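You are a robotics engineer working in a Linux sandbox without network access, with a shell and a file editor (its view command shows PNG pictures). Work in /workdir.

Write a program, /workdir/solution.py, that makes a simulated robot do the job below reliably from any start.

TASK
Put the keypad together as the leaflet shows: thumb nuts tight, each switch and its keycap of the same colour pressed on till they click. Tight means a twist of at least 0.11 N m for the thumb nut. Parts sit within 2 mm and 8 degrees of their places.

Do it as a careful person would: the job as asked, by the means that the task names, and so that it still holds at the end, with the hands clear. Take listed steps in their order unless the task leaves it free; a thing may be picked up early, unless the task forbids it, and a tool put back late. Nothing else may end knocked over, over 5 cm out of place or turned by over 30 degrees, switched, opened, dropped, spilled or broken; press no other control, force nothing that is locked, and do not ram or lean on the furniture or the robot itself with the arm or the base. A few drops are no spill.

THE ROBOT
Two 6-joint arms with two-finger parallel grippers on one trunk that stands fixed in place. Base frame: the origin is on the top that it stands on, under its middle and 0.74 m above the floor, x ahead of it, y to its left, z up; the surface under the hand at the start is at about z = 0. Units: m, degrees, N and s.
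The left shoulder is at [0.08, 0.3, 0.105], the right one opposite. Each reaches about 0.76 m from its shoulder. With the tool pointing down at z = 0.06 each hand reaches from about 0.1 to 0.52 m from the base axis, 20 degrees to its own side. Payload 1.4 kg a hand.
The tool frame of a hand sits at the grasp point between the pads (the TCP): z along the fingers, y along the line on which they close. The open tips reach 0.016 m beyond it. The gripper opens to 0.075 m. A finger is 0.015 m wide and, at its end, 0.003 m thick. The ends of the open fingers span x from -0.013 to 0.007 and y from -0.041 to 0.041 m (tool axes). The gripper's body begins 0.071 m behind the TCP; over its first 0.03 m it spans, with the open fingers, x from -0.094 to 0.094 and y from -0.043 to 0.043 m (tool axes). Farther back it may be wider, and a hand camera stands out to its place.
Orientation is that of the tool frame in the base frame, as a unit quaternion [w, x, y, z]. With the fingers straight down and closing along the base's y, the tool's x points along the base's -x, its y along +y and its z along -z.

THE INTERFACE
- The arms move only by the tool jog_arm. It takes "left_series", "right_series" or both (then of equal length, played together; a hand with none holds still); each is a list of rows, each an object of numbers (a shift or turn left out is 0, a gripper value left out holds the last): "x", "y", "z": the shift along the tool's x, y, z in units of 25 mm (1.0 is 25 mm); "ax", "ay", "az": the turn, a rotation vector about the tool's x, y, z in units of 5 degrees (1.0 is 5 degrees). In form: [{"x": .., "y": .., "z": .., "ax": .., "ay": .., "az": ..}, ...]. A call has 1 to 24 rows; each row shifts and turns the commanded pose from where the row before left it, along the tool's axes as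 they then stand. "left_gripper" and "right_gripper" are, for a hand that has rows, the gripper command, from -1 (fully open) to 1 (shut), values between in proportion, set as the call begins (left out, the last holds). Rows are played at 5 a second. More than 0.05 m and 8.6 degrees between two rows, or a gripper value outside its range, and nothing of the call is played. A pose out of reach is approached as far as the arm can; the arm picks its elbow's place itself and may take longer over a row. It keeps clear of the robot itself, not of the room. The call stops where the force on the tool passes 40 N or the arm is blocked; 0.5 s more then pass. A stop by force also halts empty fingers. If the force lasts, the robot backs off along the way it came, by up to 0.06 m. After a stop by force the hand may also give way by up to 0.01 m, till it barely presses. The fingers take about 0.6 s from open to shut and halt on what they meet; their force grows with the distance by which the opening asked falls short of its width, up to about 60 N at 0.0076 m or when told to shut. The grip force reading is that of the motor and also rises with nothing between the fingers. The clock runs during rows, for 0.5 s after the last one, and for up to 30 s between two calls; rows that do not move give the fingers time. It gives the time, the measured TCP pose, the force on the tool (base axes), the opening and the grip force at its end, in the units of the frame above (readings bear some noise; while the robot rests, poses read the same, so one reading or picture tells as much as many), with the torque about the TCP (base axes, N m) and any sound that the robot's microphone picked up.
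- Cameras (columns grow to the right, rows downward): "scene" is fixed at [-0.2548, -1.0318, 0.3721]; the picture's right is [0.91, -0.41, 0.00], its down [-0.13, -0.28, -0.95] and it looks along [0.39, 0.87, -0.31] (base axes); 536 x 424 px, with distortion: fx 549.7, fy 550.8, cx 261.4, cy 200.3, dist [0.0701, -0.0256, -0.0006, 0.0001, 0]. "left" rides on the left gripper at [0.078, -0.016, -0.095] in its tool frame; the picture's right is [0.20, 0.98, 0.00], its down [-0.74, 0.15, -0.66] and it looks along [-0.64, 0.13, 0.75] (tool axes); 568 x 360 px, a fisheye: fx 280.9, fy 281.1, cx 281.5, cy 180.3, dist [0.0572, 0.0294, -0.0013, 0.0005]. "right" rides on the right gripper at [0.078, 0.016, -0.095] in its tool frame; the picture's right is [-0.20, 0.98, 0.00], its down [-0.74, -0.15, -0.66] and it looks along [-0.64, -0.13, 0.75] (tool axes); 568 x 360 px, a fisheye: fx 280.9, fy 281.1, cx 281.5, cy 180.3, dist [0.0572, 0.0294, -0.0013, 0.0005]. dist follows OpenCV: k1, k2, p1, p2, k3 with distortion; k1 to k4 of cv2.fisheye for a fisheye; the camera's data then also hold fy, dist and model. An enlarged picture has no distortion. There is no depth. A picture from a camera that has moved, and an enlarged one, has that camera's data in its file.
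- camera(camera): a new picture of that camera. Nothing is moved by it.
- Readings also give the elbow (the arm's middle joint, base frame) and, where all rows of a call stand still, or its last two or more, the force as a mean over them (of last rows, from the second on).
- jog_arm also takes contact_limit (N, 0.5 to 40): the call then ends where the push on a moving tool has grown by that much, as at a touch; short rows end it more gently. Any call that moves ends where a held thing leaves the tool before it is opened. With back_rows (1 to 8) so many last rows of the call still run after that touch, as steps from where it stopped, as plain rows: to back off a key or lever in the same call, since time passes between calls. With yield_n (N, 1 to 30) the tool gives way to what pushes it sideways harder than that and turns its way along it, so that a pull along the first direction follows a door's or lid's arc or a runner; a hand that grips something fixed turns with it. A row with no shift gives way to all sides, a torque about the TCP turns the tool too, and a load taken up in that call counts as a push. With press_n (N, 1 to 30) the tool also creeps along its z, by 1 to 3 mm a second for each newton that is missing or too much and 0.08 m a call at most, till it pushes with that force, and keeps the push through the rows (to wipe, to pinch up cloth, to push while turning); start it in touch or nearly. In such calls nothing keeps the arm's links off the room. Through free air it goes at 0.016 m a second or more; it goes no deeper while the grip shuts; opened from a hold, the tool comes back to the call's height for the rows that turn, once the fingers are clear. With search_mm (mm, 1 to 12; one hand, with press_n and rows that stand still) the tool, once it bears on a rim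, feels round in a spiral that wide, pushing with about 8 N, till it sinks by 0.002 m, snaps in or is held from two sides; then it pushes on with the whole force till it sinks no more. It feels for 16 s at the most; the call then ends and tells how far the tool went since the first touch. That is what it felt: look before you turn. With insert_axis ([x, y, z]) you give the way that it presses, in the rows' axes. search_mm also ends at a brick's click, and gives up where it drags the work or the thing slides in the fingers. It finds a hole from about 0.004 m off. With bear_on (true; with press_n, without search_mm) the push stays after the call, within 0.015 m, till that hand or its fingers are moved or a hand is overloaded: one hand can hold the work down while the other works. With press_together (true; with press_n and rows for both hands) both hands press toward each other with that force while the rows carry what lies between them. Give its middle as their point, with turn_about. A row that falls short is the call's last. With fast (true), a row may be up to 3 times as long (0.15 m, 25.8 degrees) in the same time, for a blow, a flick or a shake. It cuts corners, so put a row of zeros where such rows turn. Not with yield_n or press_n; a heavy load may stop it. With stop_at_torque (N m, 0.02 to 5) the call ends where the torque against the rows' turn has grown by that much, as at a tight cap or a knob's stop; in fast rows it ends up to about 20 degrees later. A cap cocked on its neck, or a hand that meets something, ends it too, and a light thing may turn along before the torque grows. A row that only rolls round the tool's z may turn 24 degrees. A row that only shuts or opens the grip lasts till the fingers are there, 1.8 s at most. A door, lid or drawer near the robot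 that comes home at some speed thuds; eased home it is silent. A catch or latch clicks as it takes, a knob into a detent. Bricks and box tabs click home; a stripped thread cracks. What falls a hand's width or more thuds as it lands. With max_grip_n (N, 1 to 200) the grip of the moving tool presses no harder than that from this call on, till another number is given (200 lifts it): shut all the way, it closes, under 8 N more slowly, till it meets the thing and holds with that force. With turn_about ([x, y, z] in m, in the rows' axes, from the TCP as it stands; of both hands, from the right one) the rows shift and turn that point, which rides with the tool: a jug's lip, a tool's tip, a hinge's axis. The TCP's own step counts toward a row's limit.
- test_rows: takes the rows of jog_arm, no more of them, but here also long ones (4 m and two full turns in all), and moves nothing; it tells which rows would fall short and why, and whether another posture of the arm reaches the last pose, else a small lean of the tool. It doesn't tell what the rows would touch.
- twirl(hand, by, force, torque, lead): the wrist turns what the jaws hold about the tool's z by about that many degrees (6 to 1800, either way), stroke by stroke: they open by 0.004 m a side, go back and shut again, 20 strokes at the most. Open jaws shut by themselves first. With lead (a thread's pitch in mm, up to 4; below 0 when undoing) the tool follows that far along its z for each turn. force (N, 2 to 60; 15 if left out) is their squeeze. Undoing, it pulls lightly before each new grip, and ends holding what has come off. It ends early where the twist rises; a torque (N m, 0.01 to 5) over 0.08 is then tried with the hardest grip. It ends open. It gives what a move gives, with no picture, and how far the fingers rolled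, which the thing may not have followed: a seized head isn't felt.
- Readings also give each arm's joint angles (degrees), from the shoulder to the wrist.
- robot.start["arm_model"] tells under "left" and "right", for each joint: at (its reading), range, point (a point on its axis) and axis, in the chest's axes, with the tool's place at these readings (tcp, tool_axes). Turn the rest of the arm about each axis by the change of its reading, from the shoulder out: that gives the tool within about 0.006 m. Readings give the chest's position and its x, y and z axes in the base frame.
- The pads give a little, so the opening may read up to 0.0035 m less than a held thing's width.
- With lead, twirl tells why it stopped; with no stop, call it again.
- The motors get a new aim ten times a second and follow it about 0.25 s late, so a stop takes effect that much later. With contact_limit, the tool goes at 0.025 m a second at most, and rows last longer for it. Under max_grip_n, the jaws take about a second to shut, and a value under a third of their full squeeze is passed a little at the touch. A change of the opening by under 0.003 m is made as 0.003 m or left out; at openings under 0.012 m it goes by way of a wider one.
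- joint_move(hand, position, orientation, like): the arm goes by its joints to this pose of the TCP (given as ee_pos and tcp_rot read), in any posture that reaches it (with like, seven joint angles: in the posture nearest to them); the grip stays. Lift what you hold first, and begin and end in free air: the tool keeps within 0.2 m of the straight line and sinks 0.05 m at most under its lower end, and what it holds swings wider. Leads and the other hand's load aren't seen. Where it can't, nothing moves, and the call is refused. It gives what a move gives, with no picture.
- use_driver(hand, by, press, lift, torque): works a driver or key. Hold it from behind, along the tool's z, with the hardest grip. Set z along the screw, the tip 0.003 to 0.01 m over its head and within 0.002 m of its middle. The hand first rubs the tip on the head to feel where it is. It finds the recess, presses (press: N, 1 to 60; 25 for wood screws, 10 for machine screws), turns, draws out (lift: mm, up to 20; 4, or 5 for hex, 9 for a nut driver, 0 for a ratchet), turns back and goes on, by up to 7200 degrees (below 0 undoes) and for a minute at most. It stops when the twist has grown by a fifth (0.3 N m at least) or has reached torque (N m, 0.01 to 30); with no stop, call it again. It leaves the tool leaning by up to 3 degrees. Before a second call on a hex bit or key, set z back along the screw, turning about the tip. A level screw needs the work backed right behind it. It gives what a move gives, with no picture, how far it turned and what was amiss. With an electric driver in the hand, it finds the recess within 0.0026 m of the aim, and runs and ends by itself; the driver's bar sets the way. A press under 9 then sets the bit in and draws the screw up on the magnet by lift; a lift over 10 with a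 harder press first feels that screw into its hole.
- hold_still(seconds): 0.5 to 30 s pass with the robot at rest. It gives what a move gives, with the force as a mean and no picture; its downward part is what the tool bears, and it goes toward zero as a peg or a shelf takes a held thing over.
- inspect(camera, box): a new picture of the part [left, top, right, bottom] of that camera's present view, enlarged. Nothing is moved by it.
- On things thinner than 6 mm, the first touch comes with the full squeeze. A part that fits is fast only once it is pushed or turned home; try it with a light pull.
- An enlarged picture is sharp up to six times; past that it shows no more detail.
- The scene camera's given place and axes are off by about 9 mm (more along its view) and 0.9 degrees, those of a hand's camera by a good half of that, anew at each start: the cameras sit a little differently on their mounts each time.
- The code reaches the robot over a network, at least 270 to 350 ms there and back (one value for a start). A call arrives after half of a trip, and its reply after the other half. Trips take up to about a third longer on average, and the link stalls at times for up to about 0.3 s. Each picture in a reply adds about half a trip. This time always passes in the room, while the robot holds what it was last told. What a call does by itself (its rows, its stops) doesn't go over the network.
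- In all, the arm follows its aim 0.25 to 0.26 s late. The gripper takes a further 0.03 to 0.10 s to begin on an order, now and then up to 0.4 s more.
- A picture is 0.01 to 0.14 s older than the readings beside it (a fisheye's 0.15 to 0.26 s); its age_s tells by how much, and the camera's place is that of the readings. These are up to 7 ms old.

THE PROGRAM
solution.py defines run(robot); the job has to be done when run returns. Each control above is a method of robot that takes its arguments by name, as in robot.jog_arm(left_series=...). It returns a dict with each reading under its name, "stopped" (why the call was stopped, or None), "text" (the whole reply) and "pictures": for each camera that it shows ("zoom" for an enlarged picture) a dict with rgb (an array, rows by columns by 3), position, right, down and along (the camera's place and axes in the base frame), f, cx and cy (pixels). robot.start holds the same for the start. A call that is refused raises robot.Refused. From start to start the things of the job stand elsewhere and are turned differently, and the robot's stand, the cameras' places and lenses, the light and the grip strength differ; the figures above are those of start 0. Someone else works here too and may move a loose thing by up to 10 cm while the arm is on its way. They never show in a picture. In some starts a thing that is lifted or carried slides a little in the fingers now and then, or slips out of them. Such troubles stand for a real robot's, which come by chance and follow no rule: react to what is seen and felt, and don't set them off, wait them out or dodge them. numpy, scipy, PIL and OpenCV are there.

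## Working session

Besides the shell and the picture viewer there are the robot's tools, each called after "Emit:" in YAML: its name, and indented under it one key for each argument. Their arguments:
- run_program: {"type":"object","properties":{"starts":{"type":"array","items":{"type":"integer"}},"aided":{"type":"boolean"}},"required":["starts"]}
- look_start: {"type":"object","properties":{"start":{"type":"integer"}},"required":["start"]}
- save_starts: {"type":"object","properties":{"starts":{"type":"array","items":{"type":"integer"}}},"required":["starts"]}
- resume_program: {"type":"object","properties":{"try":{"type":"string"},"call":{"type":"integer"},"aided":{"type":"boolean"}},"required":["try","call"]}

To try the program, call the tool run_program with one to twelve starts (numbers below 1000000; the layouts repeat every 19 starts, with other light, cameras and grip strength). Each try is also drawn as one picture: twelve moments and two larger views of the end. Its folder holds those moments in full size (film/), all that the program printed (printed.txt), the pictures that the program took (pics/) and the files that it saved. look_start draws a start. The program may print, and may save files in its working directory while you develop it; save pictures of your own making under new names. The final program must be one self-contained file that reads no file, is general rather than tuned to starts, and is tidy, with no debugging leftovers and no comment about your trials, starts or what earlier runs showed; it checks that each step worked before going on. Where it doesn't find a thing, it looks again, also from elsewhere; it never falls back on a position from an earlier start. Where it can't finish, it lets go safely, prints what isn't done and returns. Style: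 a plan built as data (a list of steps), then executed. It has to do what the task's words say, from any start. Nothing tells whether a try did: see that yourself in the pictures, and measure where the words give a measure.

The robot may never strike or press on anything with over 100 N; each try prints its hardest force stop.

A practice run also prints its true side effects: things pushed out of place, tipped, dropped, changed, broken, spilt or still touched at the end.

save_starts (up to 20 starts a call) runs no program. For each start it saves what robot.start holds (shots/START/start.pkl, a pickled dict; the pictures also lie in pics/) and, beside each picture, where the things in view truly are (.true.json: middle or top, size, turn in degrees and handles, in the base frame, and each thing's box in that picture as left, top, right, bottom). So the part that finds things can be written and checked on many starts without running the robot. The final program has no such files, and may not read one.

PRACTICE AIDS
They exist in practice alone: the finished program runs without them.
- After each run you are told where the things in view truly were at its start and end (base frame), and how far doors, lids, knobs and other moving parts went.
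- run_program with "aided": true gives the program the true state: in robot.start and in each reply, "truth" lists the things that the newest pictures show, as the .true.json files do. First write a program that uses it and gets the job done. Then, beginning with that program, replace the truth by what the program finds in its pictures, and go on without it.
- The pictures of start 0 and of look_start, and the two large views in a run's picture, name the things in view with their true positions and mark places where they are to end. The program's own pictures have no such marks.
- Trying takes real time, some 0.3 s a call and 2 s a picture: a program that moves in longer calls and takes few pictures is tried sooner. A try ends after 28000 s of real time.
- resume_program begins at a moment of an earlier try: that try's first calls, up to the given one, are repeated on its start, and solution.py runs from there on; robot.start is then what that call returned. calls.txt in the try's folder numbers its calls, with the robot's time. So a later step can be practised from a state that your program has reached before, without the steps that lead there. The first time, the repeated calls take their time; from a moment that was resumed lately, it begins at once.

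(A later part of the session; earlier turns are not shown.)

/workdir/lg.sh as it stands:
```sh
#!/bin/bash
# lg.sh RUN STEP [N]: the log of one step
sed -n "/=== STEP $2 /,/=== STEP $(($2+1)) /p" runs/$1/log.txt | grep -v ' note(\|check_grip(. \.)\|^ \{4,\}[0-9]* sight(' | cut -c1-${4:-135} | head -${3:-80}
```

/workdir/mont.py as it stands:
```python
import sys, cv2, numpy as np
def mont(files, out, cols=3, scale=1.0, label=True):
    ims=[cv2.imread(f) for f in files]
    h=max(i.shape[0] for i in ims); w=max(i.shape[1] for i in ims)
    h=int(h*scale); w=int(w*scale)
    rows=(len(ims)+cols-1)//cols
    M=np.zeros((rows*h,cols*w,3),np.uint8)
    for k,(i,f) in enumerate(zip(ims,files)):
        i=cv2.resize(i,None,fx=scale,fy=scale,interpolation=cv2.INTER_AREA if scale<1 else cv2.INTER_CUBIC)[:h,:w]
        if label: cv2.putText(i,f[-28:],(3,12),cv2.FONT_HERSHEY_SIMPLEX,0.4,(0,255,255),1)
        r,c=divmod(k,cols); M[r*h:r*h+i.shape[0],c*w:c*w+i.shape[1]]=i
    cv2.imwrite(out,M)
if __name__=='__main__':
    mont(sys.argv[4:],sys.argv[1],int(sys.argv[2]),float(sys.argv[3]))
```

Emit:
run_program:
  starts: [8,9,10,11,14,0,2,3,4,5,6,7]

```text
start 8: the program ran to its end; ended at 1863 s after 1331 calls; force stops 2, the hardest at 40 N; side effects: none; picture: runs/044_start8/film.png
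truly, at the start (base frame, m): keypad case middle [0.395, -0.024, 0.015], turned -17.0 degrees; circuit board middle [0.462, 0.166, 0.013], turned -85.0 degrees; switch plate middle [0.45, -0.32, 0.016], turned -90.0 degrees; thumb nut middle [0.301, 0.263, 0.008], turned -175.0 degrees; thumb nut middle [0.341, -0.427, 0.007], turned -157.0 degrees; orange switch middle [0.36, -0.188, 0.008], turned 55.0 degrees; yellow switch middle [0.388, -0.131, 0.008], turned 71.0 degrees; green switch middle [0.171, -0.08, 0.008], turned -116.0 degrees; blue switch middle [0.303, 0.127, 0.014], turned -15.0 degrees; purple switch middle [0.276, 0.213, 0.014], turned 20.0 degrees; red keycap middle [0.501, -0.121, 0.006], turned 88.0 degrees; orange keycap middle [0.25, -0.026, 0.006], turned 4.0 degrees; yellow keycap middle [0.318, -0.128, 0.006], turned -37.0 degrees; green keycap middle [0.397, -0.376, 0.012], turned 95.0 degrees; blue keycap middle [0.497, -0.344, 0.009], turned -101.0 degrees; purple keycap middle [0.231, -0.167, 0.006], turned -37.0 degrees
truly, at the end (base frame, m): keypad case middle [0.363, -0.044, 0.015], turned -30.0 degrees; circuit board middle [0.364, -0.042, 0.014], turned -30.0 degrees; switch plate middle [0.363, -0.044, 0.02], turned -30.0 degrees; thumb nut middle [0.437, -0.087, 0.028], turned -37.0 degrees; thumb nut middle [0.289, -0.001, 0.028], turned 59.0 degrees; red switch middle [0.322, -0.02, 0.025], turned -120.0 degrees; orange switch middle [0.338, -0.03, 0.025], turned 150.0 degrees; yellow switch middle [0.355, -0.039, 0.025], turned 59.0 degrees; green switch middle [0.371, -0.049, 0.025], turned 150.0 degrees; blue switch middle [0.388, -0.058, 0.025], turned -120.0 degrees; purple switch middle [0.404, -0.068, 0.025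], turned -120.0 degrees; red keycap middle [0.322, -0.02, 0.035], turned -30.0 degrees; orange keycap middle [0.338, -0.03, 0.035], turned 59.0 degrees; yellow keycap middle [0.355, -0.039, 0.035], turned 60.0 degrees; green keycap middle [0.371, -0.049, 0.035], turned 60.0 degrees; blue keycap middle [0.388, -0.058, 0.035], turned -122.0 degrees
click the green keycap: the right arm was stopped in row 1 (right hand): the force on the tool passed its limi
click the blue keycap: the right arm was stopped in row 3 (right hand): the held thing left the tool; the comm
click the purple keycap: the right arm was stopped in row 1 (right hand): the force on the tool passed its lim
undone 0

start 9: the program ran to its end; ended at 1404 s after 1013 calls; force stops 1, the hardest at 41 N; side effects: none; picture: runs/044_start9/film.png
truly, at the start (base frame, m): keypad case middle [0.372, -0.084, 0.015], turned -10.0 degrees; circuit board middle [0.447, 0.159, 0.013], turned -84.0 degrees; switch plate middle [0.45, -0.32, 0.016], turned -90.0 degrees; thumb nut middle [0.249, -0.007, 0.006], turned -155.0 degrees; thumb nut middle [0.196, -0.377, 0.006], turned 85.0 degrees; orange switch middle [0.459, 0.072, 0.014], turned 153.0 degrees; yellow switch middle [0.227, 0.286, 0.008], turned -101.0 degrees; green switch middle [0.186, -0.128, 0.008], turned -96.0 degrees; blue switch middle [0.336, -0.013, 0.008], turned -8.0 degrees; purple switch middle [0.258, -0.18, 0.008], turned -175.0 degrees; red keycap middle [0.153, -0.183, 0.006], turned -52.0 degrees; orange keycap middle [0.488, -0.18, 0.006], turned -31.0 degrees; yellow keycap middle [0.205, -0.196, 0.006], turned -180.0 degrees; green keycap middle [0.226, -0.108, 0.006], turned -51.0 degrees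; blue keycap middle [0.334, -0.379, 0.012], turned -112.0 degrees; purple keycap middle [0.532, -0.33, 0.006], turned 21.0 degrees
truly, at the end (base frame, m): keypad case middle [0.373, -0.084, 0.015], turned -12.0 degrees; circuit board middle [0.373, -0.082, 0.014], turned -12.0 degrees; switch plate middle [0.373, -0.084, 0.02], turned -12.0 degrees; thumb nut middle [0.289, -0.066, 0.028], turned -101.0 degrees; thumb nut middle [0.457, -0.102, 0.028], turned -172.0 degrees; red switch middle [0.327, -0.074, 0.025], turned 78.0 degrees; orange switch middle [0.345, -0.078, 0.025], turned 78.0 degrees; yellow switch middle [0.364, -0.082, 0.025], turned 167.0 degrees; green switch middle [0.382, -0.086, 0.025], turned 168.0 degrees; blue switch middle [0.401, -0.09, 0.025], turned -12.0 degrees; purple switch middle [0.42, -0.094, 0.025], turned 168.0 degrees; red keycap middle [0.327, -0.074, 0.035], turned 168.0 degrees; orange keycap middle [0.345, -0.078, 0.035], turned -101.0 degrees; yellow keycap middle [0.364, -0.082, 0.035], turned 167.0 degrees; green keycap middle [0.382, -0.086, 0.035], turned -102.0 degrees; blue keycap middle [0.401, -0.09, 0.035], turned -103.0 degrees
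undone 0

start 10: the program ran to its end; ended at 2056 s after 1439 calls; force stops 0; side effects: none; picture: runs/044_start10/film.png
truly, at the start (base frame, m): keypad case middle [0.308, 0.071, 0.015], turned -87.0 degrees; circuit board middle [0.407, 0.321, 0.013], turned -94.0 degrees; switch plate middle [0.413, -0.165, 0.016], turned -94.0 degrees; thumb nut middle [0.244, 0.368, 0.012], turned 132.0 degrees; thumb nut middle [0.318, -0.318, 0.006], turned -11.0 degrees; red switch middle [0.412, 0.199, 0.006], turned 167.0 degrees; orange switch middle [0.114, 0.178, 0.008], turned -1.0 degrees; yellow switch middle [0.211, 0.139, 0.008], turned 28.0 degrees; green switch middle [0.274, 0.288, 0.014], turned 34.0 degrees; blue switch middle [0.323, 0.211, 0.008], turned 111.0 degrees; purple switch middle [0.142, 0.365, 0.008], turned -19.0 degrees; red keycap middle [0.039, -0.155, 0.006], turned -94.0 degrees; orange keycap middle [0.262, -0.111, 0.012], turned 152.0 degrees; yellow keycap middle [0.166, -0.132, 0.006], turned 154.0 degrees; green keycap middle [0.256, -0.299, 0.006], turned 79.0 degrees; blue keycap middle [0.22, 0.058, 0.006], turned 3.0 degrees
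truly, at the end (base frame, m): keypad case middle [0.308, 0.072, 0.015], turned -88.0 degrees; circuit board middle [0.31, 0.072, 0.014], turned -88.0 degrees; switch plate middle [0.309, 0.072, 0.02], turned -88.0 degrees; thumb nut middle [0.305, 0.158, 0.028], turned 123.0 degrees; thumb nut middle [0.312, -0.014, 0.028], turned 32.0 degrees; red switch middle [0.307, 0.12, 0.025], turned 2.0 degrees; orange switch middle [0.307, 0.101, 0.025], turned -88.0 degrees; yellow switch middle [0.308, 0.082, 0.025], turned 2.0 degrees; green switch middle [0.309, 0.063, 0.025], turned -88.0 degrees; purple switch middle [0.31, 0.025, 0.025], turned -178.0 degrees; red keycap middle [0.307, 0.12, 0.035], turned -178.0 degrees; orange keycap middle [0.307, 0.101, 0.035], turned 92.0 degrees; yellow keycap middle [0.308, 0.082, 0.035], turned -178.0 degrees; green keycap middle [0.309, 0.063, 0.035], turned 92.0 degrees; blue keycap middle [0.309, 0.044, 0.035], turned 2.0 degrees; purple keycap middle [0.31, 0.025, 0.035], turned 2.0 degrees
click the purple switch: the left arm was stopped in row 20 (left hand): the held thing left the tool; the com
undone 0

start 11: the program ran to its end; ended at 1892 s after 1298 calls; force stops 1, the hardest at 40 N; side effects: none; picture: runs/044_start11/film.png
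truly, at the start (base frame, m): keypad case middle [0.384, 0.19, 0.015], turned -179.0 degrees; circuit board middle [0.431, 0.368, 0.013], turned -88.0 degrees; switch plate middle [0.452, -0.144, 0.016], turned -86.0 degrees; thumb nut middle [0.244, 0.452, 0.012], turned 146.0 degrees; thumb nut middle [0.292, -0.103, 0.012], turned 130.0 degrees; red switch middle [0.359, 0.304, 0.014], turned -71.0 degrees; orange switch middle [0.363, 0.458, 0.014], turned -88.0 degrees; yellow switch middle [0.458, 0.279, 0.014], turned 115.0 degrees; green switch middle [0.343, 0.125, 0.008], turned 110.0 degrees; blue switch middle [0.558, 0.289, 0.008], turned -120.0 degrees; purple switch middle [0.163, 0.343, 0.008], turned -177.0 degrees; red keycap middle [0.469, 0.088, 0.006], turned -162.0 degrees; orange keycap middle [0.15, 0.027, 0.006], turned -39.0 degrees; yellow keycap middle [0.375, -0.003, 0.006], turned 29.0 degrees; green keycap middle [0.193, -0.144, 0.006], turned 3.0 degrees; blue keycap middle [0.205, -0.082, 0.006], turned -160.0 degrees
truly, at the end (base frame, m): keypad case middle [0.357, 0.203, 0.015], turned 180.0 degrees; circuit board middle [0.357, 0.201, 0.014], turned 180.0 degrees; switch plate middle [0.357, 0.203, 0.02], turned 0.0 degrees; thumb nut middle [0.443, 0.203, 0.028], turned 61.0 degrees; thumb nut middle [0.271, 0.204, 0.028], turned 88.0 degrees; red switch middle [0.405, 0.203, 0.025], turned -91.0 degrees; orange switch middle [0.386, 0.203, 0.025], turned -90.0 degrees; yellow switch middle [0.367, 0.203, 0.025], turned 179.0 degrees; green switch middle [0.347, 0.203, 0.025], turned 90.0 degrees; blue switch middle [0.328, 0.203, 0.025], turned -90.0 degrees; purple switch middle [0.309, 0.203, 0.025], turned 89.0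 degrees; red keycap middle [0.405, 0.203, 0.035], turned -90.0 degrees; orange keycap middle [0.386, 0.203, 0.035], turned 0.0 degrees; yellow keycap middle [0.367, 0.203, 0.035], turned -180.0 degrees; green keycap middle [0.347, 0.203, 0.035], turned 89.0 degrees; blue keycap middle [0.328, 0.203, 0.035], turned 180.0 degrees
tighten the brass nut: the brass nut doesn't go onto its seat
tighten the brass nut: the brass nut doesn't go onto its seat
click the red keycap: the left arm was stopped in row 1 (left hand): the force on the tool passed its limit at
undone 0

start 14: the program ran to its end; ended at 1612 s after 1181 calls; force stops 0; side effects: none; picture: runs/044_start14/film.png
truly, at the start (base frame, m): keypad case middle [0.232, -0.227, 0.015], turned -10.0 degrees; circuit board middle [0.465, 0.052, 0.013], turned -92.0 degrees; switch plate middle [0.459, -0.435, 0.016], turned -93.0 degrees; thumb nut middle [0.117, 0.015, 0.006], turned -175.0 degrees; thumb nut middle [0.128, -0.386, 0.006], turned -77.0 degrees; red switch middle [0.436, -0.122, 0.008], turned -138.0 degrees; orange switch middle [0.382, 0.145, 0.014], turned -19.0 degrees; yellow switch middle [0.329, 0.153, 0.014], turned 132.0 degrees; green switch middle [0.302, -0.089, 0.008], turned 13.0 degrees; blue switch middle [0.261, -0.144, 0.008], turned -22.0 degrees; purple switch middle [0.49, -0.214, 0.008], turned -176.0 degrees; red keycap middle [0.406, -0.266, 0.006], turned -21.0 degrees; orange keycap middle [0.196, -0.555, 0.006], turned 45.0 degrees; yellow keycap middle [0.174, -0.299, 0.006], turned -146.0 degrees; green keycap middle [0.449, -0.179, 0.006], turned -7.0 degrees; blue keycap middle [0.506, -0.408, 0.01], turned -11.0 degrees
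truly, at the end (base frame, m): keypad case middle [0.248, -0.212, 0.015], turned -21.0 degrees; circuit board middle [0.249, -0.21, 0.014], turned -21.0 degrees; switch plate middle [0.248, -0.212, 0.02], turned -21.0 degrees; thumb nut middle [0.328, -0.243, 0.028], turned -125.0 degrees; thumb nut middle [0.168, -0.181, 0.028], turned -41.0 degrees; red switch middle [0.204, -0.195, 0.025], turned 69.0 degrees; orange switch middle [0.221, -0.202, 0.025], turned -110.0 degrees; yellow switch middle [0.239, -0.209, 0.025], turned 69.0 degrees; green switch middle [0.257, -0.216, 0.025], turned -21.0 degrees; blue switch middle [0.275, -0.222, 0.025], turned -111.0 degrees; purple switch middle [0.293, -0.229, 0.025], turned -111.0 degrees; red keycap middle [0.204, -0.195, 0.035], turned -21.0 degrees; orange keycap middle [0.221, -0.202, 0.035], turned 69.0 degrees; yellow keycap middle [0.239, -0.209, 0.035], turned 69.0 degrees; green keycap middle [0.257, -0.216, 0.035], turned -112.0 degrees; blue keycap middle [0.275, -0.222, 0.035], turned -22.0 degrees
undone 0

start 0: the program ran to its end; ended at 1630 s after 1115 calls; force stops 0; side effects: none; picture: runs/044_start0/film.png
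truly, at the start (base frame, m): keypad case middle [0.333, -0.187, 0.015], turned -72.0 degrees; circuit board middle [0.352, 0.06, 0.013], turned -90.0 degrees; switch plate middle [0.334, -0.424, 0.016], turned -90.0 degrees; thumb nut middle [0.151, 0.158, 0.012], turned -114.0 degrees; thumb nut middle [0.402, -0.426, 0.006], turned -81.0 degrees; red switch middle [0.107, 0.104, 0.008], turned -6.0 degrees; orange switch middle [0.205, -0.154, 0.008], turned 74.0 degrees; yellow switch middle [0.323, 0.15, 0.014], turned 28.0 degrees; green switch middle [0.307, -0.037, 0.014], turned 131.0 degrees; blue switch middle [0.038, -0.102, 0.008], turned -143.0 degrees; purple switch middle [0.437, 0.056, 0.008], turned 127.0 degrees; red keycap middle [0.286, -0.471, 0.012], turned 30.0 degrees; orange keycap middle [0.226, -0.254, 0.006], turned -160.0 degrees; yellow keycap middle [0.143, -0.448, 0.012], turned 45.0 degrees; green keycap middle [0.088, -0.445, 0.006], turned -156.0 degrees; blue keycap middle [0.245, -0.206, 0.006], turned 35.0 degrees
truly, at the end (base frame, m): keypad case middle [0.333, -0.187, 0.015], turned -72.0 degrees; circuit board middle [0.334, -0.187, 0.014], turned -72.0 degrees; switch plate middle [0.333, -0.187, 0.02], turned 108.0 degrees; thumb nut middle [0.359, -0.269, 0.028], turned -32.0 degrees; thumb nut middle [0.306, -0.105, 0.028], turned 112.0 degrees; red switch middle [0.318, -0.142, 0.025], turned 108.0 degrees; orange switch middle [0.324, -0.16, 0.025], turned 108.0 degrees; yellow switch middle [0.33, -0.178, 0.025], turned 108.0 degrees; green switch middle [0.336, -0.196, 0.025], turned 18.0 degrees; blue switch middle [0.342, -0.214, 0.025], turned 108.0 degrees; purple switch middle [0.347, -0.232, 0.025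], turned 19.0 degrees; red keycap middle [0.318, -0.142, 0.035], turned -162.0 degrees; orange keycap middle [0.324, -0.16, 0.035], turned 18.0 degrees; yellow keycap middle [0.33, -0.178, 0.035], turned -71.0 degrees; green keycap middle [0.336, -0.196, 0.035], turned -72.0 degrees; blue keycap middle [0.342, -0.214, 0.035], turned -72.0 degrees
tighten the brass nut: the brass nut doesn't go onto its seat
undone 0

start 2: the program ran to its end; ended at 1683 s after 1165 calls; force stops 1, the hardest at 40 N; side effects: none; picture: runs/044_start2/film.png
truly, at the start (base frame, m): keypad case middle [0.3, 0.07, 0.015], turned -90.0 degrees; circuit board middle [0.397, 0.344, 0.013], turned -95.0 degrees; switch plate middle [0.347, -0.177, 0.016], turned -92.0 degrees; thumb nut middle [0.249, 0.201, 0.006], turned -30.0 degrees; thumb nut middle [0.364, -0.013, 0.006], turned -152.0 degrees; orange switch middle [0.449, 0.172, 0.008], turned -173.0 degrees; yellow switch middle [0.159, 0.279, 0.006], turned -13.0 degrees; green switch middle [0.39, 0.436, 0.014], turned -4.0 degrees; blue switch middle [0.29, 0.214, 0.008], turned -134.0 degrees; purple switch middle [0.107, 0.112, 0.008], turned -5.0 degrees; red keycap middle [0.432, -0.024, 0.006], turned 157.0 degrees; orange keycap middle [0.338, -0.312, 0.006], turned 57.0 degrees; yellow keycap middle [0.244, 0.037, 0.006], turned -173.0 degrees; green keycap middle [0.202, -0.254, 0.012], turned -58.0 degrees; blue keycap middle [0.132, -0.122, 0.01], turned 120.0 degrees; purple keycap middle [0.166, -0.017, 0.006], turned 84.0 degrees
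truly, at the end (base frame, m): keypad case middle [0.3, 0.07, 0.015], turned -90.0 degrees; circuit board middle [0.302, 0.07, 0.014], turned -90.0 degrees; switch plate middle [0.3, 0.07, 0.02], turned -90.0 degrees; thumb nut middle [0.301, 0.156, 0.028], turned 27.0 degrees; thumb nut middle [0.299, -0.016, 0.028], turned -118.0 degrees; red switch middle [0.3, 0.118, 0.025], turned 90.0 degrees; orange switch middle [0.3, 0.099, 0.025], turned 179.0 degrees; yellow switch middle [0.3, 0.08, 0.025], turned -90.0 degrees; green switch middle [0.3, 0.061, 0.025], turned -91.0 degrees; blue switch middle [0.3, 0.042, 0.025], turned 180.0 degrees; purple switch middle [0.3, 0.022, 0.025], turned -90.0 degrees; red keycap middle [0.3, 0.118, 0.035], turned 90.0 degrees; orange keycap middle [0.3, 0.099, 0.035], turned 179.0 degrees; yellow keycap middle [0.3, 0.08, 0.035], turned 90.0 degrees; green keycap middle [0.3, 0.061, 0.035], turned -90.0 degrees; blue keycap middle [0.3, 0.042, 0.035], turned -180.0 degrees
click the green keycap: the left arm was stopped in row 1 (left hand): the force on the tool passed its limit 
undone 0

start 3: the program ran to its end; ended at 1587 s after 1133 calls; force stops 1, the hardest at 40 N; side effects: none; picture: runs/044_start3/film.png
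truly, at the start (base frame, m): keypad case middle [0.224, 0.152, 0.015], turned 2.0 degrees; circuit board middle [0.452, 0.31, 0.013], turned -90.0 degrees; switch plate middle [0.368, -0.113, 0.016], turned -87.0 degrees; thumb nut middle [0.161, 0.231, 0.006], turned -65.0 degrees; thumb nut middle [0.444, -0.067, 0.006], turned -119.0 degrees; red switch middle [0.298, 0.39, 0.014], turned -79.0 degrees; orange switch middle [0.421, 0.128, 0.008], turned 145.0 degrees; yellow switch middle [0.404, 0.407, 0.014], turned 119.0 degrees; green switch middle [0.176, 0.357, 0.008], turned -74.0 degrees; blue switch middle [0.51, 0.318, 0.008], turned 161.0 degrees; purple switch middle [0.416, 0.215, 0.014], turned -164.0 degrees; red keycap middle [0.149, -0.021, 0.009], turned -14.0 degrees; orange keycap middle [0.472, 0.069, 0.006], turned -140.0 degrees; yellow keycap middle [0.314, -0.073, 0.012], turned 25.0 degrees; green keycap middle [0.415, 0.17, 0.006], turned 125.0 degrees; blue keycap middle [0.297, -0.25, 0.006], turned 110.0 degrees
truly, at the end (base frame, m): keypad case middle [0.224, 0.154, 0.015], turned 2.0 degrees; circuit board middle [0.224, 0.156, 0.014], turned 2.0 degrees; switch plate middle [0.224, 0.154, 0.02], turned 2.0 degrees; thumb nut middle [0.138, 0.151, 0.028], turned -55.0 degrees; thumb nut middle [0.31, 0.157, 0.028], turned 9.0 degrees; orange switch middle [0.195, 0.153, 0.025], turned -178.0 degrees; purple switch middle [0.272, 0.156, 0.025], turned -178.0 degrees; red keycap middle [0.176, 0.152, 0.035], turned 2.0 degrees; orange keycap middle [0.195, 0.153, 0.035], turned 2.0 degrees; yellow keycap middle [0.214, 0.154, 0.035], turned -178.0 degrees; green keycap middle [0.233, 0.154, 0.035], turned -178.0 degrees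; blue keycap middle [0.252, 0.155, 0.035], turned -180.0 degrees; purple keycap middle [0.272, 0.156, 0.035], turned 92.0 degrees; switch board middle [0.365, 0.31, 0.007], turned -90.0 degrees; cell middle [0.37, -0.49, 0.015], turned -90.0 degrees; rest middle [0.37, -0.49, 0.007], turned -90.0 degrees
click the blue switch: the left arm was stopped in row 2 (left hand): the force on the tool passed its limit a
click the blue keycap: the blue keycap isn't where it was
click the blue keycap: the blue keycap isn't where it was
undone 0

start 4: the program ran to its end; ended at 1790 s after 1270 calls; force stops 0; side effects: none; picture: runs/044_start4/film.png
truly, at the start (base frame, m): keypad case middle [0.426, 0.211, 0.015], turned 78.0 degrees; circuit board middle [0.472, 0.452, 0.013], turned -87.0 degrees; switch plate middle [0.443, -0.019, 0.016], turned -92.0 degrees; thumb nut middle [0.181, 0.2, 0.006], turned -67.0 degrees; thumb nut middle [0.146, 0.146, 0.006], turned 122.0 degrees; red switch middle [0.393, 0.494, 0.014], turned 145.0 degrees; yellow switch middle [0.41, 0.539, 0.014], turned -4.0 degrees; blue switch middle [0.306, 0.593, 0.008], turned -9.0 degrees; purple switch middle [0.406, 0.331, 0.006], turned -78.0 degrees; red keycap middle [0.059, 0.059, 0.006], turned 50.0 degrees; orange keycap middle [0.259, 0.154, 0.006], turned 146.0 degrees; yellow keycap middle [0.57, -0.033, 0.006], turned 125.0 degrees; green keycap middle [0.353, 0.071, 0.012], turned 49.0 degrees; blue keycap middle [0.519, -0.099, 0.006], turned 164.0 degrees; purple keycap middle [0.182, 0.279, 0.006], turned 1.0 degrees; cell middle [0.37, -0.34, 0.015], turned -90.0 degrees
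truly, at the end (base frame, m): keypad case middle [0.423, 0.215, 0.015], turned 77.0 degrees; circuit board middle [0.421, 0.215, 0.014], turned 77.0 degrees; switch plate middle [0.423, 0.215, 0.02], turned -103.0 degrees; thumb nut middle [0.405, 0.131, 0.028], turned -40.0 degrees; thumb nut middle [0.442, 0.299, 0.028], turned -132.0 degrees; green switch middle [0.425, 0.224, 0.025], turned -12.0 degrees; red keycap middle [0.413, 0.168, 0.035], turned 78.0 degrees; orange keycap middle [0.417, 0.187, 0.035], turned 78.0 degrees; yellow keycap middle [0.421, 0.205, 0.035], turned 79.0 degrees; green keycap middle [0.425, 0.224, 0.035], turned 167.0 degrees; blue keycap middle [0.429, 0.243, 0.035], turned -102.0 degrees; purple keycap middle [0.434, 0.261, 0.035], turned 168.0 degrees; cell middle [0.37, -0.34, 0.015], turned -90.0 degrees; rest middle [0.37, -0.34, 0.007], turned -90.0 degrees; switch board middle [0.385, 0.449, 0.007], turned -87.0 degrees; battery lid middle [0.37, -0.59, 0.015], turned -90.0 degrees
undone 0

start 5: the program ran to its end; ended at 1679 s after 1415 calls; force stops 0; side effects: none; picture: runs/044_start5/film.png
truly, at the start (base frame, m): keypad case middle [0.356, 0.216, 0.015], turned -95.0 degrees; circuit board middle [0.452, 0.46, 0.013], turned -90.0 degrees; switch plate middle [0.45, -0.02, 0.016], turned -90.0 degrees; thumb nut middle [0.504, 0.455, 0.006], turned -40.0 degrees; thumb nut middle [0.356, -0.132, 0.008], turned 0.0 degrees; red switch middle [0.297, 0.394, 0.014], turned -88.0 degrees; orange switch middle [0.457, 0.191, 0.008], turned 150.0 degrees; yellow switch middle [0.295, 0.29, 0.008], turned 16.0 degrees; green switch middle [0.207, 0.423, 0.008], turned 121.0 degrees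; blue switch middle [0.467, 0.368, 0.014], turned 136.0 degrees; purple switch middle [0.394, 0.477, 0.014], turned -153.0 degrees; red keycap middle [0.499, -0.012, 0.009], turned -63.0 degrees; orange keycap middle [0.309, -0.113, 0.012], turned -152.0 degrees; yellow keycap middle [0.57, -0.036, 0.006], turned -6.0 degrees; green keycap middle [0.276, 0.247, 0.006], turned -173.0 degrees; blue keycap middle [0.223, -0.148, 0.006], turned -15.0 degrees
truly, at the end (base frame, m): keypad case middle [0.355, 0.216, 0.015], turned -94.0 degrees; circuit board middle [0.358, 0.216, 0.014], turned -94.0 degrees; switch plate middle [0.355, 0.216, 0.02], turned -94.0 degrees; thumb nut middle [0.362, 0.302, 0.028], turned -87.0 degrees; thumb nut middle [0.349, 0.13, 0.028], turned -17.0 degrees; red switch middle [0.166, 0.024, 0.008], turned -154.0 degrees; orange switch middle [0.457, 0.191, 0.008], turned 150.0 degrees; yellow switch middle [0.295, 0.29, 0.008], turned 16.0 degrees; green switch middle [0.207, 0.423, 0.008], turned 121.0 degrees; blue switch middle [0.467, 0.368, 0.014], turned 136.0 degrees; purple switch middle [0.394, 0.477, 0.014], turned -153.0 degrees; red keycap middle [0.499, -0.012, 0.009], turned -63.0 degrees; orange keycap middle [0.309, -0.113, 0.012], turned -152.0 degrees; yellow keycap middle [0.57, -0.036, 0.006], turned -6.0 degrees; green keycap middle [0.276, 0.247, 0.006], turned -173.0 degrees; blue keycap middle [0.223, -0.148, 0.006], turned -15.0 degrees
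click the red switch: the red switch doesn't go onto its seat
click the red switch: the red switch doesn't go onto its seat
click the red switch: the red switch doesn't go onto its seat
click the red switch: the red switch doesn't go onto its seat
click the red switch: the red switch doesn't go onto its seat
click the red switch: the red switch doesn't go onto its seat
click the red switch: the red switch doesn't go onto its seat
click the red switch: the red switch doesn't go onto its seat
undone 12

start 6: the program ran to its end; ended at 1442 s after 1009 calls; force stops 0; side effects: none; picture: runs/044_start6/film.png
truly, at the start (base frame, m): keypad case middle [0.356, 0.242, 0.015], turned -92.0 degrees; circuit board middle [0.461, 0.477, 0.013], turned -87.0 degrees; switch plate middle [0.453, -0.06, 0.016], turned -97.0 degrees; thumb nut middle [0.466, 0.573, 0.012], turned 65.0 degrees; thumb nut middle [0.278, -0.087, 0.012], turned -143.0 degrees; red switch middle [0.285, 0.158, 0.008], turned 102.0 degrees; orange switch middle [0.4, 0.56, 0.014], turned 29.0 degrees; yellow switch middle [0.266, 0.269, 0.008], turned 75.0 degrees; green switch middle [0.229, 0.552, 0.008], turned 178.0 degrees; blue switch middle [0.302, 0.377, 0.014], turned -161.0 degrees; purple switch middle [0.398, 0.434, 0.014], turned 49.0 degrees; red keycap middle [0.162, -0.013, 0.006], turned -34.0 degrees; orange keycap middle [0.211, 0.114, 0.006], turned -177.0 degrees; yellow keycap middle [0.308, 0.056, 0.012], turned -124.0 degrees; green keycap middle [0.35, -0.101, 0.012], turned 90.0 degrees; blue keycap middle [0.323, 0.098, 0.006], turned -114.0 degrees
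truly, at the end (base frame, m): keypad case middle [0.357, 0.243, 0.015], turned -91.0 degrees; circuit board middle [0.359, 0.243, 0.014], turned -91.0 degrees; switch plate middle [0.357, 0.242, 0.02], turned -91.0 degrees; thumb nut middle [0.355, 0.157, 0.028], turned -176.0 degrees; thumb nut middle [0.359, 0.329, 0.028], turned -137.0 degrees; red switch middle [0.358, 0.29, 0.025], turned 179.0 degrees; orange switch middle [0.358, 0.271, 0.025], turned 178.0 degrees; yellow switch middle [0.357, 0.252, 0.025], turned 179.0 degrees; green switch middle [0.357, 0.233, 0.025], turned -1.0 degrees; blue switch middle [0.356, 0.214, 0.025], turned 89.0 degrees; purple switch middle [0.356, 0.195, 0.025], turned -91.0 degrees; red keycap middle [0.358, 0.29, 0.035], turned 89.0 degrees; orange keycap middle [0.358, 0.271, 0.035], turned -1.0 degrees; yellow keycap middle [0.357, 0.252, 0.035], turned -1.0 degrees; green keycap middle [0.357, 0.233, 0.035], turned 88.0 degrees; blue keycap middle [0.356, 0.214, 0.035], turned 179.0 degrees
undone 0

start 7: the program ran to its end; ended at 1650 s after 1285 calls; force stops 0; side effects: none; picture: runs/044_start7/film.png
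truly, at the start (base frame, m): keypad case middle [0.36, -0.175, 0.015], turned -85.0 degrees; circuit board middle [0.43, 0.06, 0.013], turned -86.0 degrees; switch plate middle [0.444, -0.431, 0.016], turned -91.0 degrees; thumb nut middle [0.267, -0.129, 0.006], turned -152.0 degrees; thumb nut middle [0.291, -0.476, 0.012], turned 125.0 degrees; red switch middle [0.427, -0.183, 0.008], turned -129.0 degrees; orange switch middle [0.138, 0.191, 0.008], turned -38.0 degrees; yellow switch middle [0.199, -0.205, 0.008], turned -147.0 degrees; green switch middle [0.295, -0.294, 0.008], turned -118.0 degrees; blue switch middle [0.532, 0.093, 0.008], turned 137.0 degrees; purple switch middle [0.469, -0.097, 0.008], turned 142.0 degrees; red keycap middle [0.162, -0.344, 0.006], turned -13.0 degrees; orange keycap middle [0.174, -0.577, 0.006], turned -93.0 degrees; yellow keycap middle [0.39, -0.347, 0.012], turned -102.0 degrees; green keycap middle [0.258, -0.196, 0.006], turned 101.0 degrees; blue keycap middle [0.473, -0.17, 0.006], turned 89.0 degrees
truly, at the end (base frame, m): keypad case middle [0.361, -0.176, 0.015], turned -85.0 degrees; circuit board middle [0.363, -0.175, 0.014], turned -85.0 degrees; switch plate middle [0.361, -0.176, 0.02], turned 95.0 degrees; thumb nut middle [0.368, -0.261, 0.028], turned 172.0 degrees; thumb nut middle [0.353, -0.09, 0.028], turned -94.0 degrees; red switch middle [0.356, -0.128, 0.025], turned -85.0 degrees; orange switch middle [0.133, -0.056, 0.008], turned -1.0 degrees; yellow switch middle [0.199, -0.205, 0.008], turned -147.0 degrees; green switch middle [0.295, -0.294, 0.008], turned -118.0 degrees; blue switch middle [0.532, 0.093, 0.008], turned 137.0 degrees; purple switch middle [0.469, -0.097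, 0.008], turned 142.0 degrees; red keycap middle [0.162, -0.344, 0.006], turned -13.0 degrees; orange keycap middle [0.174, -0.577, 0.006], turned -93.0 degrees; yellow keycap middle [0.39, -0.347, 0.012], turned -102.0 degrees; green keycap middle [0.258, -0.196, 0.006], turned 101.0 degrees; blue keycap middle [0.473, -0.17, 0.006], turned 89.0 degrees
click the orange switch: the orange switch doesn't go onto its seat
click the orange switch: the orange switch doesn't go onto its seat
click the orange switch: the orange switch doesn't go onto its seat
click the orange switch: the orange switch doesn't go onto its seat
click the orange switch: the orange switch doesn't go onto its seat
click the orange switch: the orange switch doesn't go onto its seat
click the orange switch: the orange switch doesn't go onto its seat
click the orange switch: the orange switch doesn't go onto its seat
undone 11
```

```bash
cd /workdir; ./lg.sh 044_start5 5 75 130
```

```text
=== STEP 5 click the red switch call 572 t 898 real 922
572 choose(click the red switch) -> [red switch L g(0,0,0)]  
572 approach(L red switch g(0,0,0))
  575 travel(L <297 388 70 h-178 t0>) -> None  
  576 open(L 0.028) -> None F[0.2, 0.8, -0.3] w27.6 tw 0.00 
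  577 refit red switch 1.08 n424 d [ 0.3 -1.2  2.9  0.1  0.1  0.2]
577 pick(L red switch g(0,0,0))
  579 settle(L <298 386 48 h-177 t0> 0.0015 2) -> None [ 0.   0.4 -0.4 -0.   0.1  0.2] 
  580 refit red switch 1.04 n418 d [-0.1 -0.3 -0.   0.   0.2 -0.1]
  581 settle(L <297 386 35 h-178 t0> 0.0015 2) -> None [ 0.6 -0.  -0.3 -0.   0.1  0. ] 
  582 refit red switch 1.06 n415 d [ 0.1 -0.5 -0.   0.   0.1 -0. ]
  583 settle(L <298 386 28 h-178 t0>) -> None [-0.2  0.6  0.4  0.  -0.1 -0.4] 
  584 shut(L 30) -> None F[-0.9, -0.5, 1.4] w14.7 
  585 settle(L <296 386 54 h-177 t0> 0.0056 3) -> None [-1.4 -0.4  2.3  0.1  0.2  0. ] 
    586 refit red switch 0.86 n333 d [ 1.4  1.7  1.6  7.  -0.5  4.2]
  586 check_grip(L) -> None (array([   0.2,    0.8,   20.3,   -6.6, -179.2,   11. ]), np.float64(0.49)) 
586 seat(L <-48 0 17 h180 t0>)
  589 travel(L <360 255 57 h-99 t8>) -> None  
    590 refit case 0.92 n649 d [ 0.  -0.6  0.2  0.1  0.3 -0.4]
  590 sight(L) -> . 0.92 
  591 feed(L <-48 0 17 h180 t0>)
    592 miss [-0.6 -1.5 12.9  0.2  0.7  0.2] 1.61 F[-0.6, -0.5, 0.2] w14.7
    594 miss [-0.2  0.8  7.   0.2  0.6 -0.2] 0.87 F[1.9, 0.1, 0.6] w14.7
    596 miss [-0.1 -1.   6.8 -0.1  0.2 -0.2] 1.03 F[0.7, -0.1, 0.6] w14.7
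    598 miss [ 0.4  1.3  4.1  0.2 -0.2  0.3] 1.37 F[1.2, -0.1, 0.2] w14.7
    600 miss [ 0.4  1.1  4.2  0.2 -0.2  0.4] 1.17 F[-0.8, 0.7, -0.6] w14.7
    602 miss [-0.4 -0.1  4.1 -0.1 -0.  -0.1] 0.40 F[-0.9, 0.5, -0.1] w14.7
    604 miss [-0.2 -1.1  3.8 -0.2 -0.1 -0.1] 1.14 F[-0.6, 1.4, 1.6] w14.7
    606 miss [-0.2 -1.1  3.8 -0.3 -0.1 -0.1] 1.13 F[1.1, 0.0, 1.9] w14.7
    608 miss [-0.  -0.9  3.6 -0.2 -0.  -0.1] 0.91 F[1.9, -0.9, 1.7] w14.7
    610 miss [ 0.1  0.4  3.4 -0.2 -0.1 -0.1] 0.39 F[1.2, -0.2, 0.4] w14.7
    612 miss [ 0.   0.4  3.4 -0.3 -0.1 -0.1] 0.41 F[-0.3, 0.3, 3.1] w14.7
    614 miss [ 0.1  0.3  3.3 -0.3 -0.  -0.1] 0.36 F[-0.2, 0.5, 5.7] w14.7
    = (None, 'F[-0.9, 0.4, -1.1] w14.7')
  615 feed(L <-47 -0 17 h180 t0>)
    616 miss [ 0.6  2.7  8.3  0.6  0.2 -0.1] 2.77 F[-0.9, 0.4, -1.1] w14.7
    618 miss [ 1.  -0.4  8.4 -0.   0.2 -0. ] 1.05 F[-1.6, 0.7, -0.6] w14.7
    620 miss [-0.5 -1.7  6.8 -0.3 -0.1  0. ] 1.75 F[-0.4, 0.4, 1.0] w14.7
    622 miss [-0.6  0.4  4.9 -0.1 -0.1  0. ] 0.74 F[0.7, -0.4, 0.5] w14.7
    624 miss [-0.5  0.4  5.1 -0.2  0.   0. ] 0.61 F[0.2, 0.1, 0.0] w14.7
    626 miss [-0.4 -0.3  4.9 -0.4  0.1  0.1] 0.48 F[1.0, -0.4, 0.5] w14.7
    628 miss [ 0.7 -0.6  3.4 -0.1  0.1 -0. ] 0.91 F[-0.2, -0.6, 1.4] w14.7
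    630 miss [ 0.3 -0.6  3.5 -0.  -0.1 -0. ] 0.67 F[0.1, 0.4, 1.3] w14.7
    632 miss [ 0.3 -0.6  3.5 -0.2 -0.1 -0. ] 0.66 F[0.0, 0.8, 3.3] w14.7
    634 miss [ 0.3 -0.6  3.5 -0.1 -0.1  0. ] 0.68 F[1.4, 0.8, 5.0] w14.7
    = (None, 'F[0.1, 0.3, -0.5] w14.7')
  635 feed(L <-48 0 17 h180 t0>)
    636 miss [-1.2  5.   7.4  1.   0.2  0. ] 5.15 F[0.1, 0.3, -0.5] w14.7
    638 miss [-0.  -0.8  9.4 -0.   0.1  0.2] 0.79 F[-0.2, -0.3, -0.6] w14.7
    640 miss [ 0.2 -2.4  7.7 -0.4  0.   0.2] 2.38 F[0.3, 0.4, 1.4] w14.7
    642 miss [ 0.2  0.9  5.4  0.  -0.2 -0.2] 0.92 F[-0.9, 0.8, 0.8] w14.7
    644 miss [ 0.   0.8  5.4  0.  -0.2 -0.2] 0.86 F[-0.9, -0.2, 0.2] w14.7
    646 miss [ 0.2 -0.3  5.   0.1 -0.2 -0.2] 0.34 F[-0.3, 0.3, 0.0] w14.7
    648 miss [ 0.3 -1.8  4.7 -0.2 -0.3 -0.2] 1.85 F[0.6, 0.0, 1.2] w14.7
    650 miss [-0.5  0.   3.2  0.1 -0.   0.2] 0.51 F[1.5, 0.0, 1.0] w14.7
    652 miss [-0.5 -0.   3.2  0.1 -0.   0.2] 0.52 F[0.7, -0.2, 3.5] w14.7
    654 miss [-0.5 -0.1  3.2 -0.4  0.1 -0.2] 0.54 F[1.3, 1.3, 5.8] w14.7
    = (None, 'F[0.0, 0.8, -1.2] w14.7')
  655 feed(L <-48 -1 17 h180 t0>)
    656 miss [-0.2  2.5  6.9  0.6  0.2 -0.1] 2.55 F[0.0, 0.8, -1.2] w14.7
    658 miss [ 0.3 -1.6  9.8 -0.   0.2 -0. ] 1.61 F[-1.1, 0.4, 0.6] w14.7
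    660 miss [-0.9 -0.3  5.8 -0.2 -0.1 -0.1] 0.92 F[1.1, 0.2, -0.3] w14.7
    662 miss [-0.8  0.3  5.3 -0.2 -0.1 -0.2] 0.83 F[2.2, 0.1, -0.2] w14.7
    664 miss [ 0.5  0.4  5.2 -0.1 -0.1 -0.3] 0.65 F[-0.3, -0.2, -0.2] w14.7
    666 miss [ 0.5  0.2  5.9 -0.  -0.1 -0.1] 0.57 F[-1.0, 0.1, -0.5] w14.7
    668 miss [ 0.7 -0.6  5.2 -0.  -0.1 -0. ] 0.88 F[-2.6, 0.1, -0.9] w14.7
    670 miss [ 0.2 -0.7  5.3 -0.1 -0.1  0.3] 0.79 F[1.0, 0.3, 0.5] w14.7
    672 miss [-0.  -0.1  4.8 -0.1 -0.1  0.3] 0.18 F[0.0, 0.1, 0.2] w14.7
    674 miss [ 0.3 -0.3  3.  -0.2 -0.2  0.4] 0.45 F[0.9, 0.1, 1.1] w14.7
    676 miss [ 0.2 -0.4  3.1 -0.3 -0.2  0.2] 0.43 F[2.1, -0.1, 4.6] w14.7
    678 miss [ 0.3 -0.4  3.  -0.4 -0.   0.2] 0.53 F[-1.9, 0.8, 5.2] w14.7
    = (None, 'F[-1.1, 0.3, -0.6] w14.7')
  679 feed(L <-48 1 17 h180 t0>)
    680 miss [-0.   4.1  7.3  0.5  0.1  0.1] 4.09 F[-1.1, 0.3, -0.6] w14.7
    682 miss [ 0.7 -1.5  8.8 -0.  -0.  -0.1] 1.63 F[-1.8, 1.1, 0.7] w14.7
```

```bash
cd /workdir && ./lg.sh 044_start7 6 70 130 | grep -v "refit case\|settle\|open("
```

```text
=== STEP 6 click the orange switch call 479 t 819 real 857
479 choose(click the orange switch) -> [orange switch R g(180,24,0)]  
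479 approach(R orange switch g(180,24,0))
  482 travel(R <159 180 66 h141 t24>) -> None  
  484 refit orange switch 1.09 n380 d [-0.6  9.8 -3.1 -0.5  0.2  1. ]
484 pick(R orange switch g(180,24,0))
  487 refit orange switch 1.08 n418 d [ 1.7  1.2 -0.1 -0.2 -0.   0.2]
  490 refit orange switch 1.04 n424 d [-0.1  0.  -0.4  0.   0.2 -0. ]
  493 shut(R 30) -> None F[0.0, -1.2, 0.2] w14.4 
    496 refit orange switch 0.88 n367 d [-0.6 -0.   1.3 -0.6 -0.3  0.1]
  496 check_grip(R) -> None (array([  -6.4,   -0.2,   20.3, -175.7,    0.3,  -36.4]), np.float64(0.63)) 
496 seat(R <-29 0 17 h0 t0>)
  499 travel(R <358 -141 57 h-85 t23>) -> None  
  500 sight(R) -> . 0.97 
  501 feed(R <-29 0 17 h0 t0>)
    502 miss [-0.2 -0.  13.4  0.1  0.2  0.2] 0.23 F[0.7, 0.1, -0.4] w14.4
    504 miss [-0.1  0.4  7.9 -0.1  0.1  0.2] 0.40 F[-0.9, -2.1, -0.1] w14.4
    506 miss [-0.4  0.7  6.3 -0.2  0.2  0.2] 0.83 F[1.7, 2.5, 0.4] w14.4
    508 miss [ 0.7 -0.3  4.4  0.  -0.  -0.3] 0.81 F[0.4, 1.2, 0.2] w14.4
    510 miss [ 0.4  0.2  4.8  0.1 -0.  -0.3] 0.42 F[-1.1, -1.3, 0.0] w14.4
    512 miss [ 0.4  0.2  3.7 -0.1 -0.1 -0.3] 0.43 F[-1.1, -1.4, -0.4] w14.4
    514 miss [ 0.4  0.2  2.9 -0.1 -0.1 -0.2] 0.43 F[-0.1, 0.6, 0.7] w14.4
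    516 miss [ 0.3  0.2  2.8 -0.1 -0.2 -0.2] 0.41 F[-0.4, -0.7, 2.9] w14.4
    = (None, 'F[-0.3, -0.2, 0.2] w14.4')
  517 feed(R <-28 -0 17 h0 t0>)
    518 miss [-0.2  0.1  8.1 -0.5 -0.3 -0.2] 0.27 F[-0.3, -0.2, 0.2] w14.4
    520 miss [-0.1  0.6  5.1  0.1 -0.2  0. ] 0.65 F[1.7, 0.6, -0.2] w14.4
    522 miss [-0.1  0.6  5.1  0.1 -0.2  0. ] 0.64 F[1.3, 1.2, 0.1] w14.4
    524 miss [ 0.6 -0.4  5.2  0.1 -0.2  0.1] 0.65 F[0.7, 1.0, -0.1] w14.4
    526 miss [ 0.6 -0.4  5.2  0.1 -0.3  0.1] 0.70 F[1.4, 0.8, -0.6] w14.4
    528 miss [-0.1  0.1  6.   0.2 -0.2  0. ] 0.12 F[-1.0, -1.1, -0.7] w14.4
    530 miss [-0.7  0.2  4.5  0.3  0.   0.1] 0.73 F[1.4, -0.1, 0.8] w14.4
    532 miss [-0.2 -0.2  3.4  0.1  0.1  0.2] 0.35 F[1.2, 0.6, 0.1] w14.4
    534 miss [-0.2 -0.2  2.9  0.2  0.1  0.3] 0.33 F[1.7, 2.1, 2.3] w14.4
    536 miss [-0.1 -0.2  2.8  0.3  0.2  0.3] 0.25 F[0.8, 2.5, 3.4] w14.4
    = (None, 'F[1.8, 1.6, -0.1] w14.4')
  537 feed(R <-29 0 17 h0 t0>)
    538 miss [ 1.6 -0.8  7.9  0.  -0.1  0.3] 1.81 F[1.8, 1.6, -0.1] w14.4
    540 miss [0.2 1.1 9.4 0.2 0.2 0.3] 1.16 F[-0.6, -0.4, 1.1] w14.4
    542 miss [-0.5 -0.6  6.1  0.1  0.2 -0.5] 0.86 F[-4.0, -5.1, 0.1] w14.4
    544 miss [-0.6 -0.5  5.4 -0.1  0.2 -0.5] 0.78 F[-0.3, -1.0, 0.0] w14.4
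    546 miss [-0.1  0.4  5.2 -0.1  0.2  0.1] 0.42 F[0.3, 1.0, 0.3] w14.4
    548 miss [ 0.8 -0.2  2.8 -0.2  0.   0.1] 0.78 F[-2.6, -2.5, -0.7] w14.4
    550 miss [ 0.7 -0.2  2.8 -0.2 -0.   0.1] 0.77 F[0.2, 0.7, 2.6] w14.4
    552 miss [ 0.8 -0.2  2.8 -0.2 -0.   0.1] 0.79 F[1.1, 1.1, 3.4] w14.4
    = (None, 'F[-1.4, -0.8, 0.2] w14.4')
  553 feed(R <-29 -1 17 h0 t0>)
    554 miss [-0.8  1.8  7.2 -0.2 -0.1  0. ] 1.93 F[-1.4, -0.8, 0.2] w14.4
    556 miss [-0.3  1.   5.8 -0.2 -0.1 -0. ] 1.01 F[-0.6, 1.0, 0.0] w14.4
    558 miss [ 0.8 -0.4  5.4 -0.2 -0.1 -0. ] 0.86 F[2.2, 2.1, -0.4] w14.4
    560 miss [ 0.8 -0.4  5.5 -0.1 -0.2 -0. ] 0.85 F[-0.4, 0.4, -0.9] w14.4
    562 miss [-0.4  0.6  6.5  0.1 -0.  -0.1] 0.74 F[-0.7, -1.3, -0.2] w14.4
    564 miss [-0.4 -0.1  5.2  0.2  0.  -0.1] 0.38 F[1.3, 0.7, 0.9] w14.4
    566 miss [-0.2  0.4  4.6  0.4  0.1  0. ] 0.42 F[2.6, 0.4, 0.3] w14.4
    568 miss [-0.2  0.4  4.5  0.5  0.1  0. ] 0.44 F[-0.3, -0.3, 1.4] w14.4
    570 miss [0.1 0.5 2.8 0.5 0.1 0. ] 0.51 F[1.2, 2.1, 2.0] w14.4
    572 miss [ 0.   0.5  2.8  0.7 -0.4  0.4] 0.58 F[-1.4, -2.2, 2.9] w14.4
    = (None, 'F[-0.5, 0.1, -0.8] w14.4')
  573 feed(R <-29 1 17 h0 t0>)
    574 miss [ 1.  -3.1  7.7 -0.1 -0.6  0.2] 3.27 F[-0.5, 0.1, -0.8] w14.4
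    576 miss [-1.1 -0.   9.   0.2  0.2 -0.1] 1.09 F[-0.8, -0.7, -0.5] w14.4
    578 miss [-0.7  1.4  8.   0.2  0.5 -0.1] 1.53 F[0.5, 0.6, 1.0] w14.4
    580 miss [ 0.9 -0.9  4.7 -0.   0.1 -0.3] 1.31 F[1.4, 1.5, -0.1] w14.4
    582 miss [ 0.2 -0.2  4.4 -0.2  0.1 -0.3] 0.27 F[-1.3, -1.5, 0.3] w14.4
```

```bash
cd /workdir && ls runs/044_start5/dbg | grep "^058\|^0614" | tr '\n' ' '; python mont.py v/a.png 4 0.85 runs/044_start5/dbg/0582_red_switch.jpg runs/044_start5/dbg/0586_red_switch.jpg runs/044_start5/dbg/0602_sight.jpg runs/044_start5/dbg/0614_sight.jpg runs/044_start7/dbg/0490_orange_switch.jpg runs/044_start7/dbg/0496_orange_switch.jpg runs/044_start7/dbg/0510_sight.jpg runs/044_start7/dbg/0516_sight.jpg; sed -n '/^def likeness/,/^def best_fit/p' src/f_find.py; grep -n "switch" src/b_shapes.py
```

```text
0580_red_switch.jpg 0582_red_switch.jpg 0586_red_switch.jpg 0614_sight.jpg def likeness(view, kind, fit):
    """How well a fit of a small part explains the picture's edges and colour; about 1 when it is right."""
    drawn = coloured_area(view, kind, fit.T) > 0
    around = cover(view, [(SHAPES[kind], fit.T)], int(2 * MM * view.scale(fit.T[:3, 3]))) & in_plain_sight(view)
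    shown = view.cues["tint"] > 0
    overlap = (drawn & shown & around).sum() / max(((drawn | shown) & around).sum(), 1)
    return fit.score / USUAL_SCORE[kind] * min(1.0, overlap / 0.78)


def filled(view, kind, T):
    """The share of a small part's visible area that shows its colour."""
    drawn = (coloured_area(view, kind, T) > 0) & in_plain_sight(view)
    return (view.cues["tint"][drawn].sum() + 10) / (drawn.sum() + 10)


def recognise(view, hue, near, kinds=SMALL, hiders=()):
    """The small part of this hue that is nearest to a place in an enlarged picture: its kind and fit."""
    set_tint(view, hue)
    hiders, scale, pixel = hiders or view.hiders, view.scale(near) * MM, view.project(near)
    outlines = [outline for outline in outlines_of(np.uint8(view.cues["tint"]), scale)
                if 40 < cv2.contourArea(outline) / scale ** 2 < 800]
    kinds = [kind for kind in kinds if kind != "nut" or abs(hue - HUES["brass"]) < 22]
    best = None, Fit(np.eye(4))
    if not outlines:
        return best
    outline = min(outlines, key=lambda points: norm(points.mean(0) - pixel))
    distance = norm(view.on_level(outline.mean(0), near[2]) - view.eye[:3, 3])
    starts = {kind: rough_poses(view, kind, outline, distance, 10) for kind in kinds}
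    for rank, kind in itertools.product(range(11), kinds):
        if rank and kind == kinds[0] and best[1].score > 0.95 - 0.015 * rank:
            break
        fit = fit_shape([view], SHAPES[kind], starts[kind][rank], (2, 1, 0.6, 0.3), hiders)
        if fit.score / USUAL_SCORE[kind] > best[1].score:
            off_level = abs(apply(fit.T, SHAPES[kind].middle)[2] - near[2])
            fit.score = likeness(view, kind, fit) / (1 + (off_level / 0.06) ** 3)
            best = max(best, (kind, fit), key=lambda found: found[1].score)
    return best


def hue_of(view, kind, T):
    """The hue that a part shows where it is fitted."""
    hue, saturation, _ = colours(view)
    patch = (coloured_area(view, kind, T) > 0) & ~cover(view, view.hiders)
    chroma = (saturation ** 2 * view.rgb.max(-1))[patch]
    return float(np.median(hue[patch][chroma >= np.median(chroma)])) if patch.any() else np.inf


def best_fit(view, shape, starts, reaches, hiders, spreads=None):
162:def switch_shape():
196:          "switch": switch_shape(), "keycap": keycap_shape()}
197:LARGE, SMALL = ("case", "board", "plate"), ("nut", "switch", "keycap")
```

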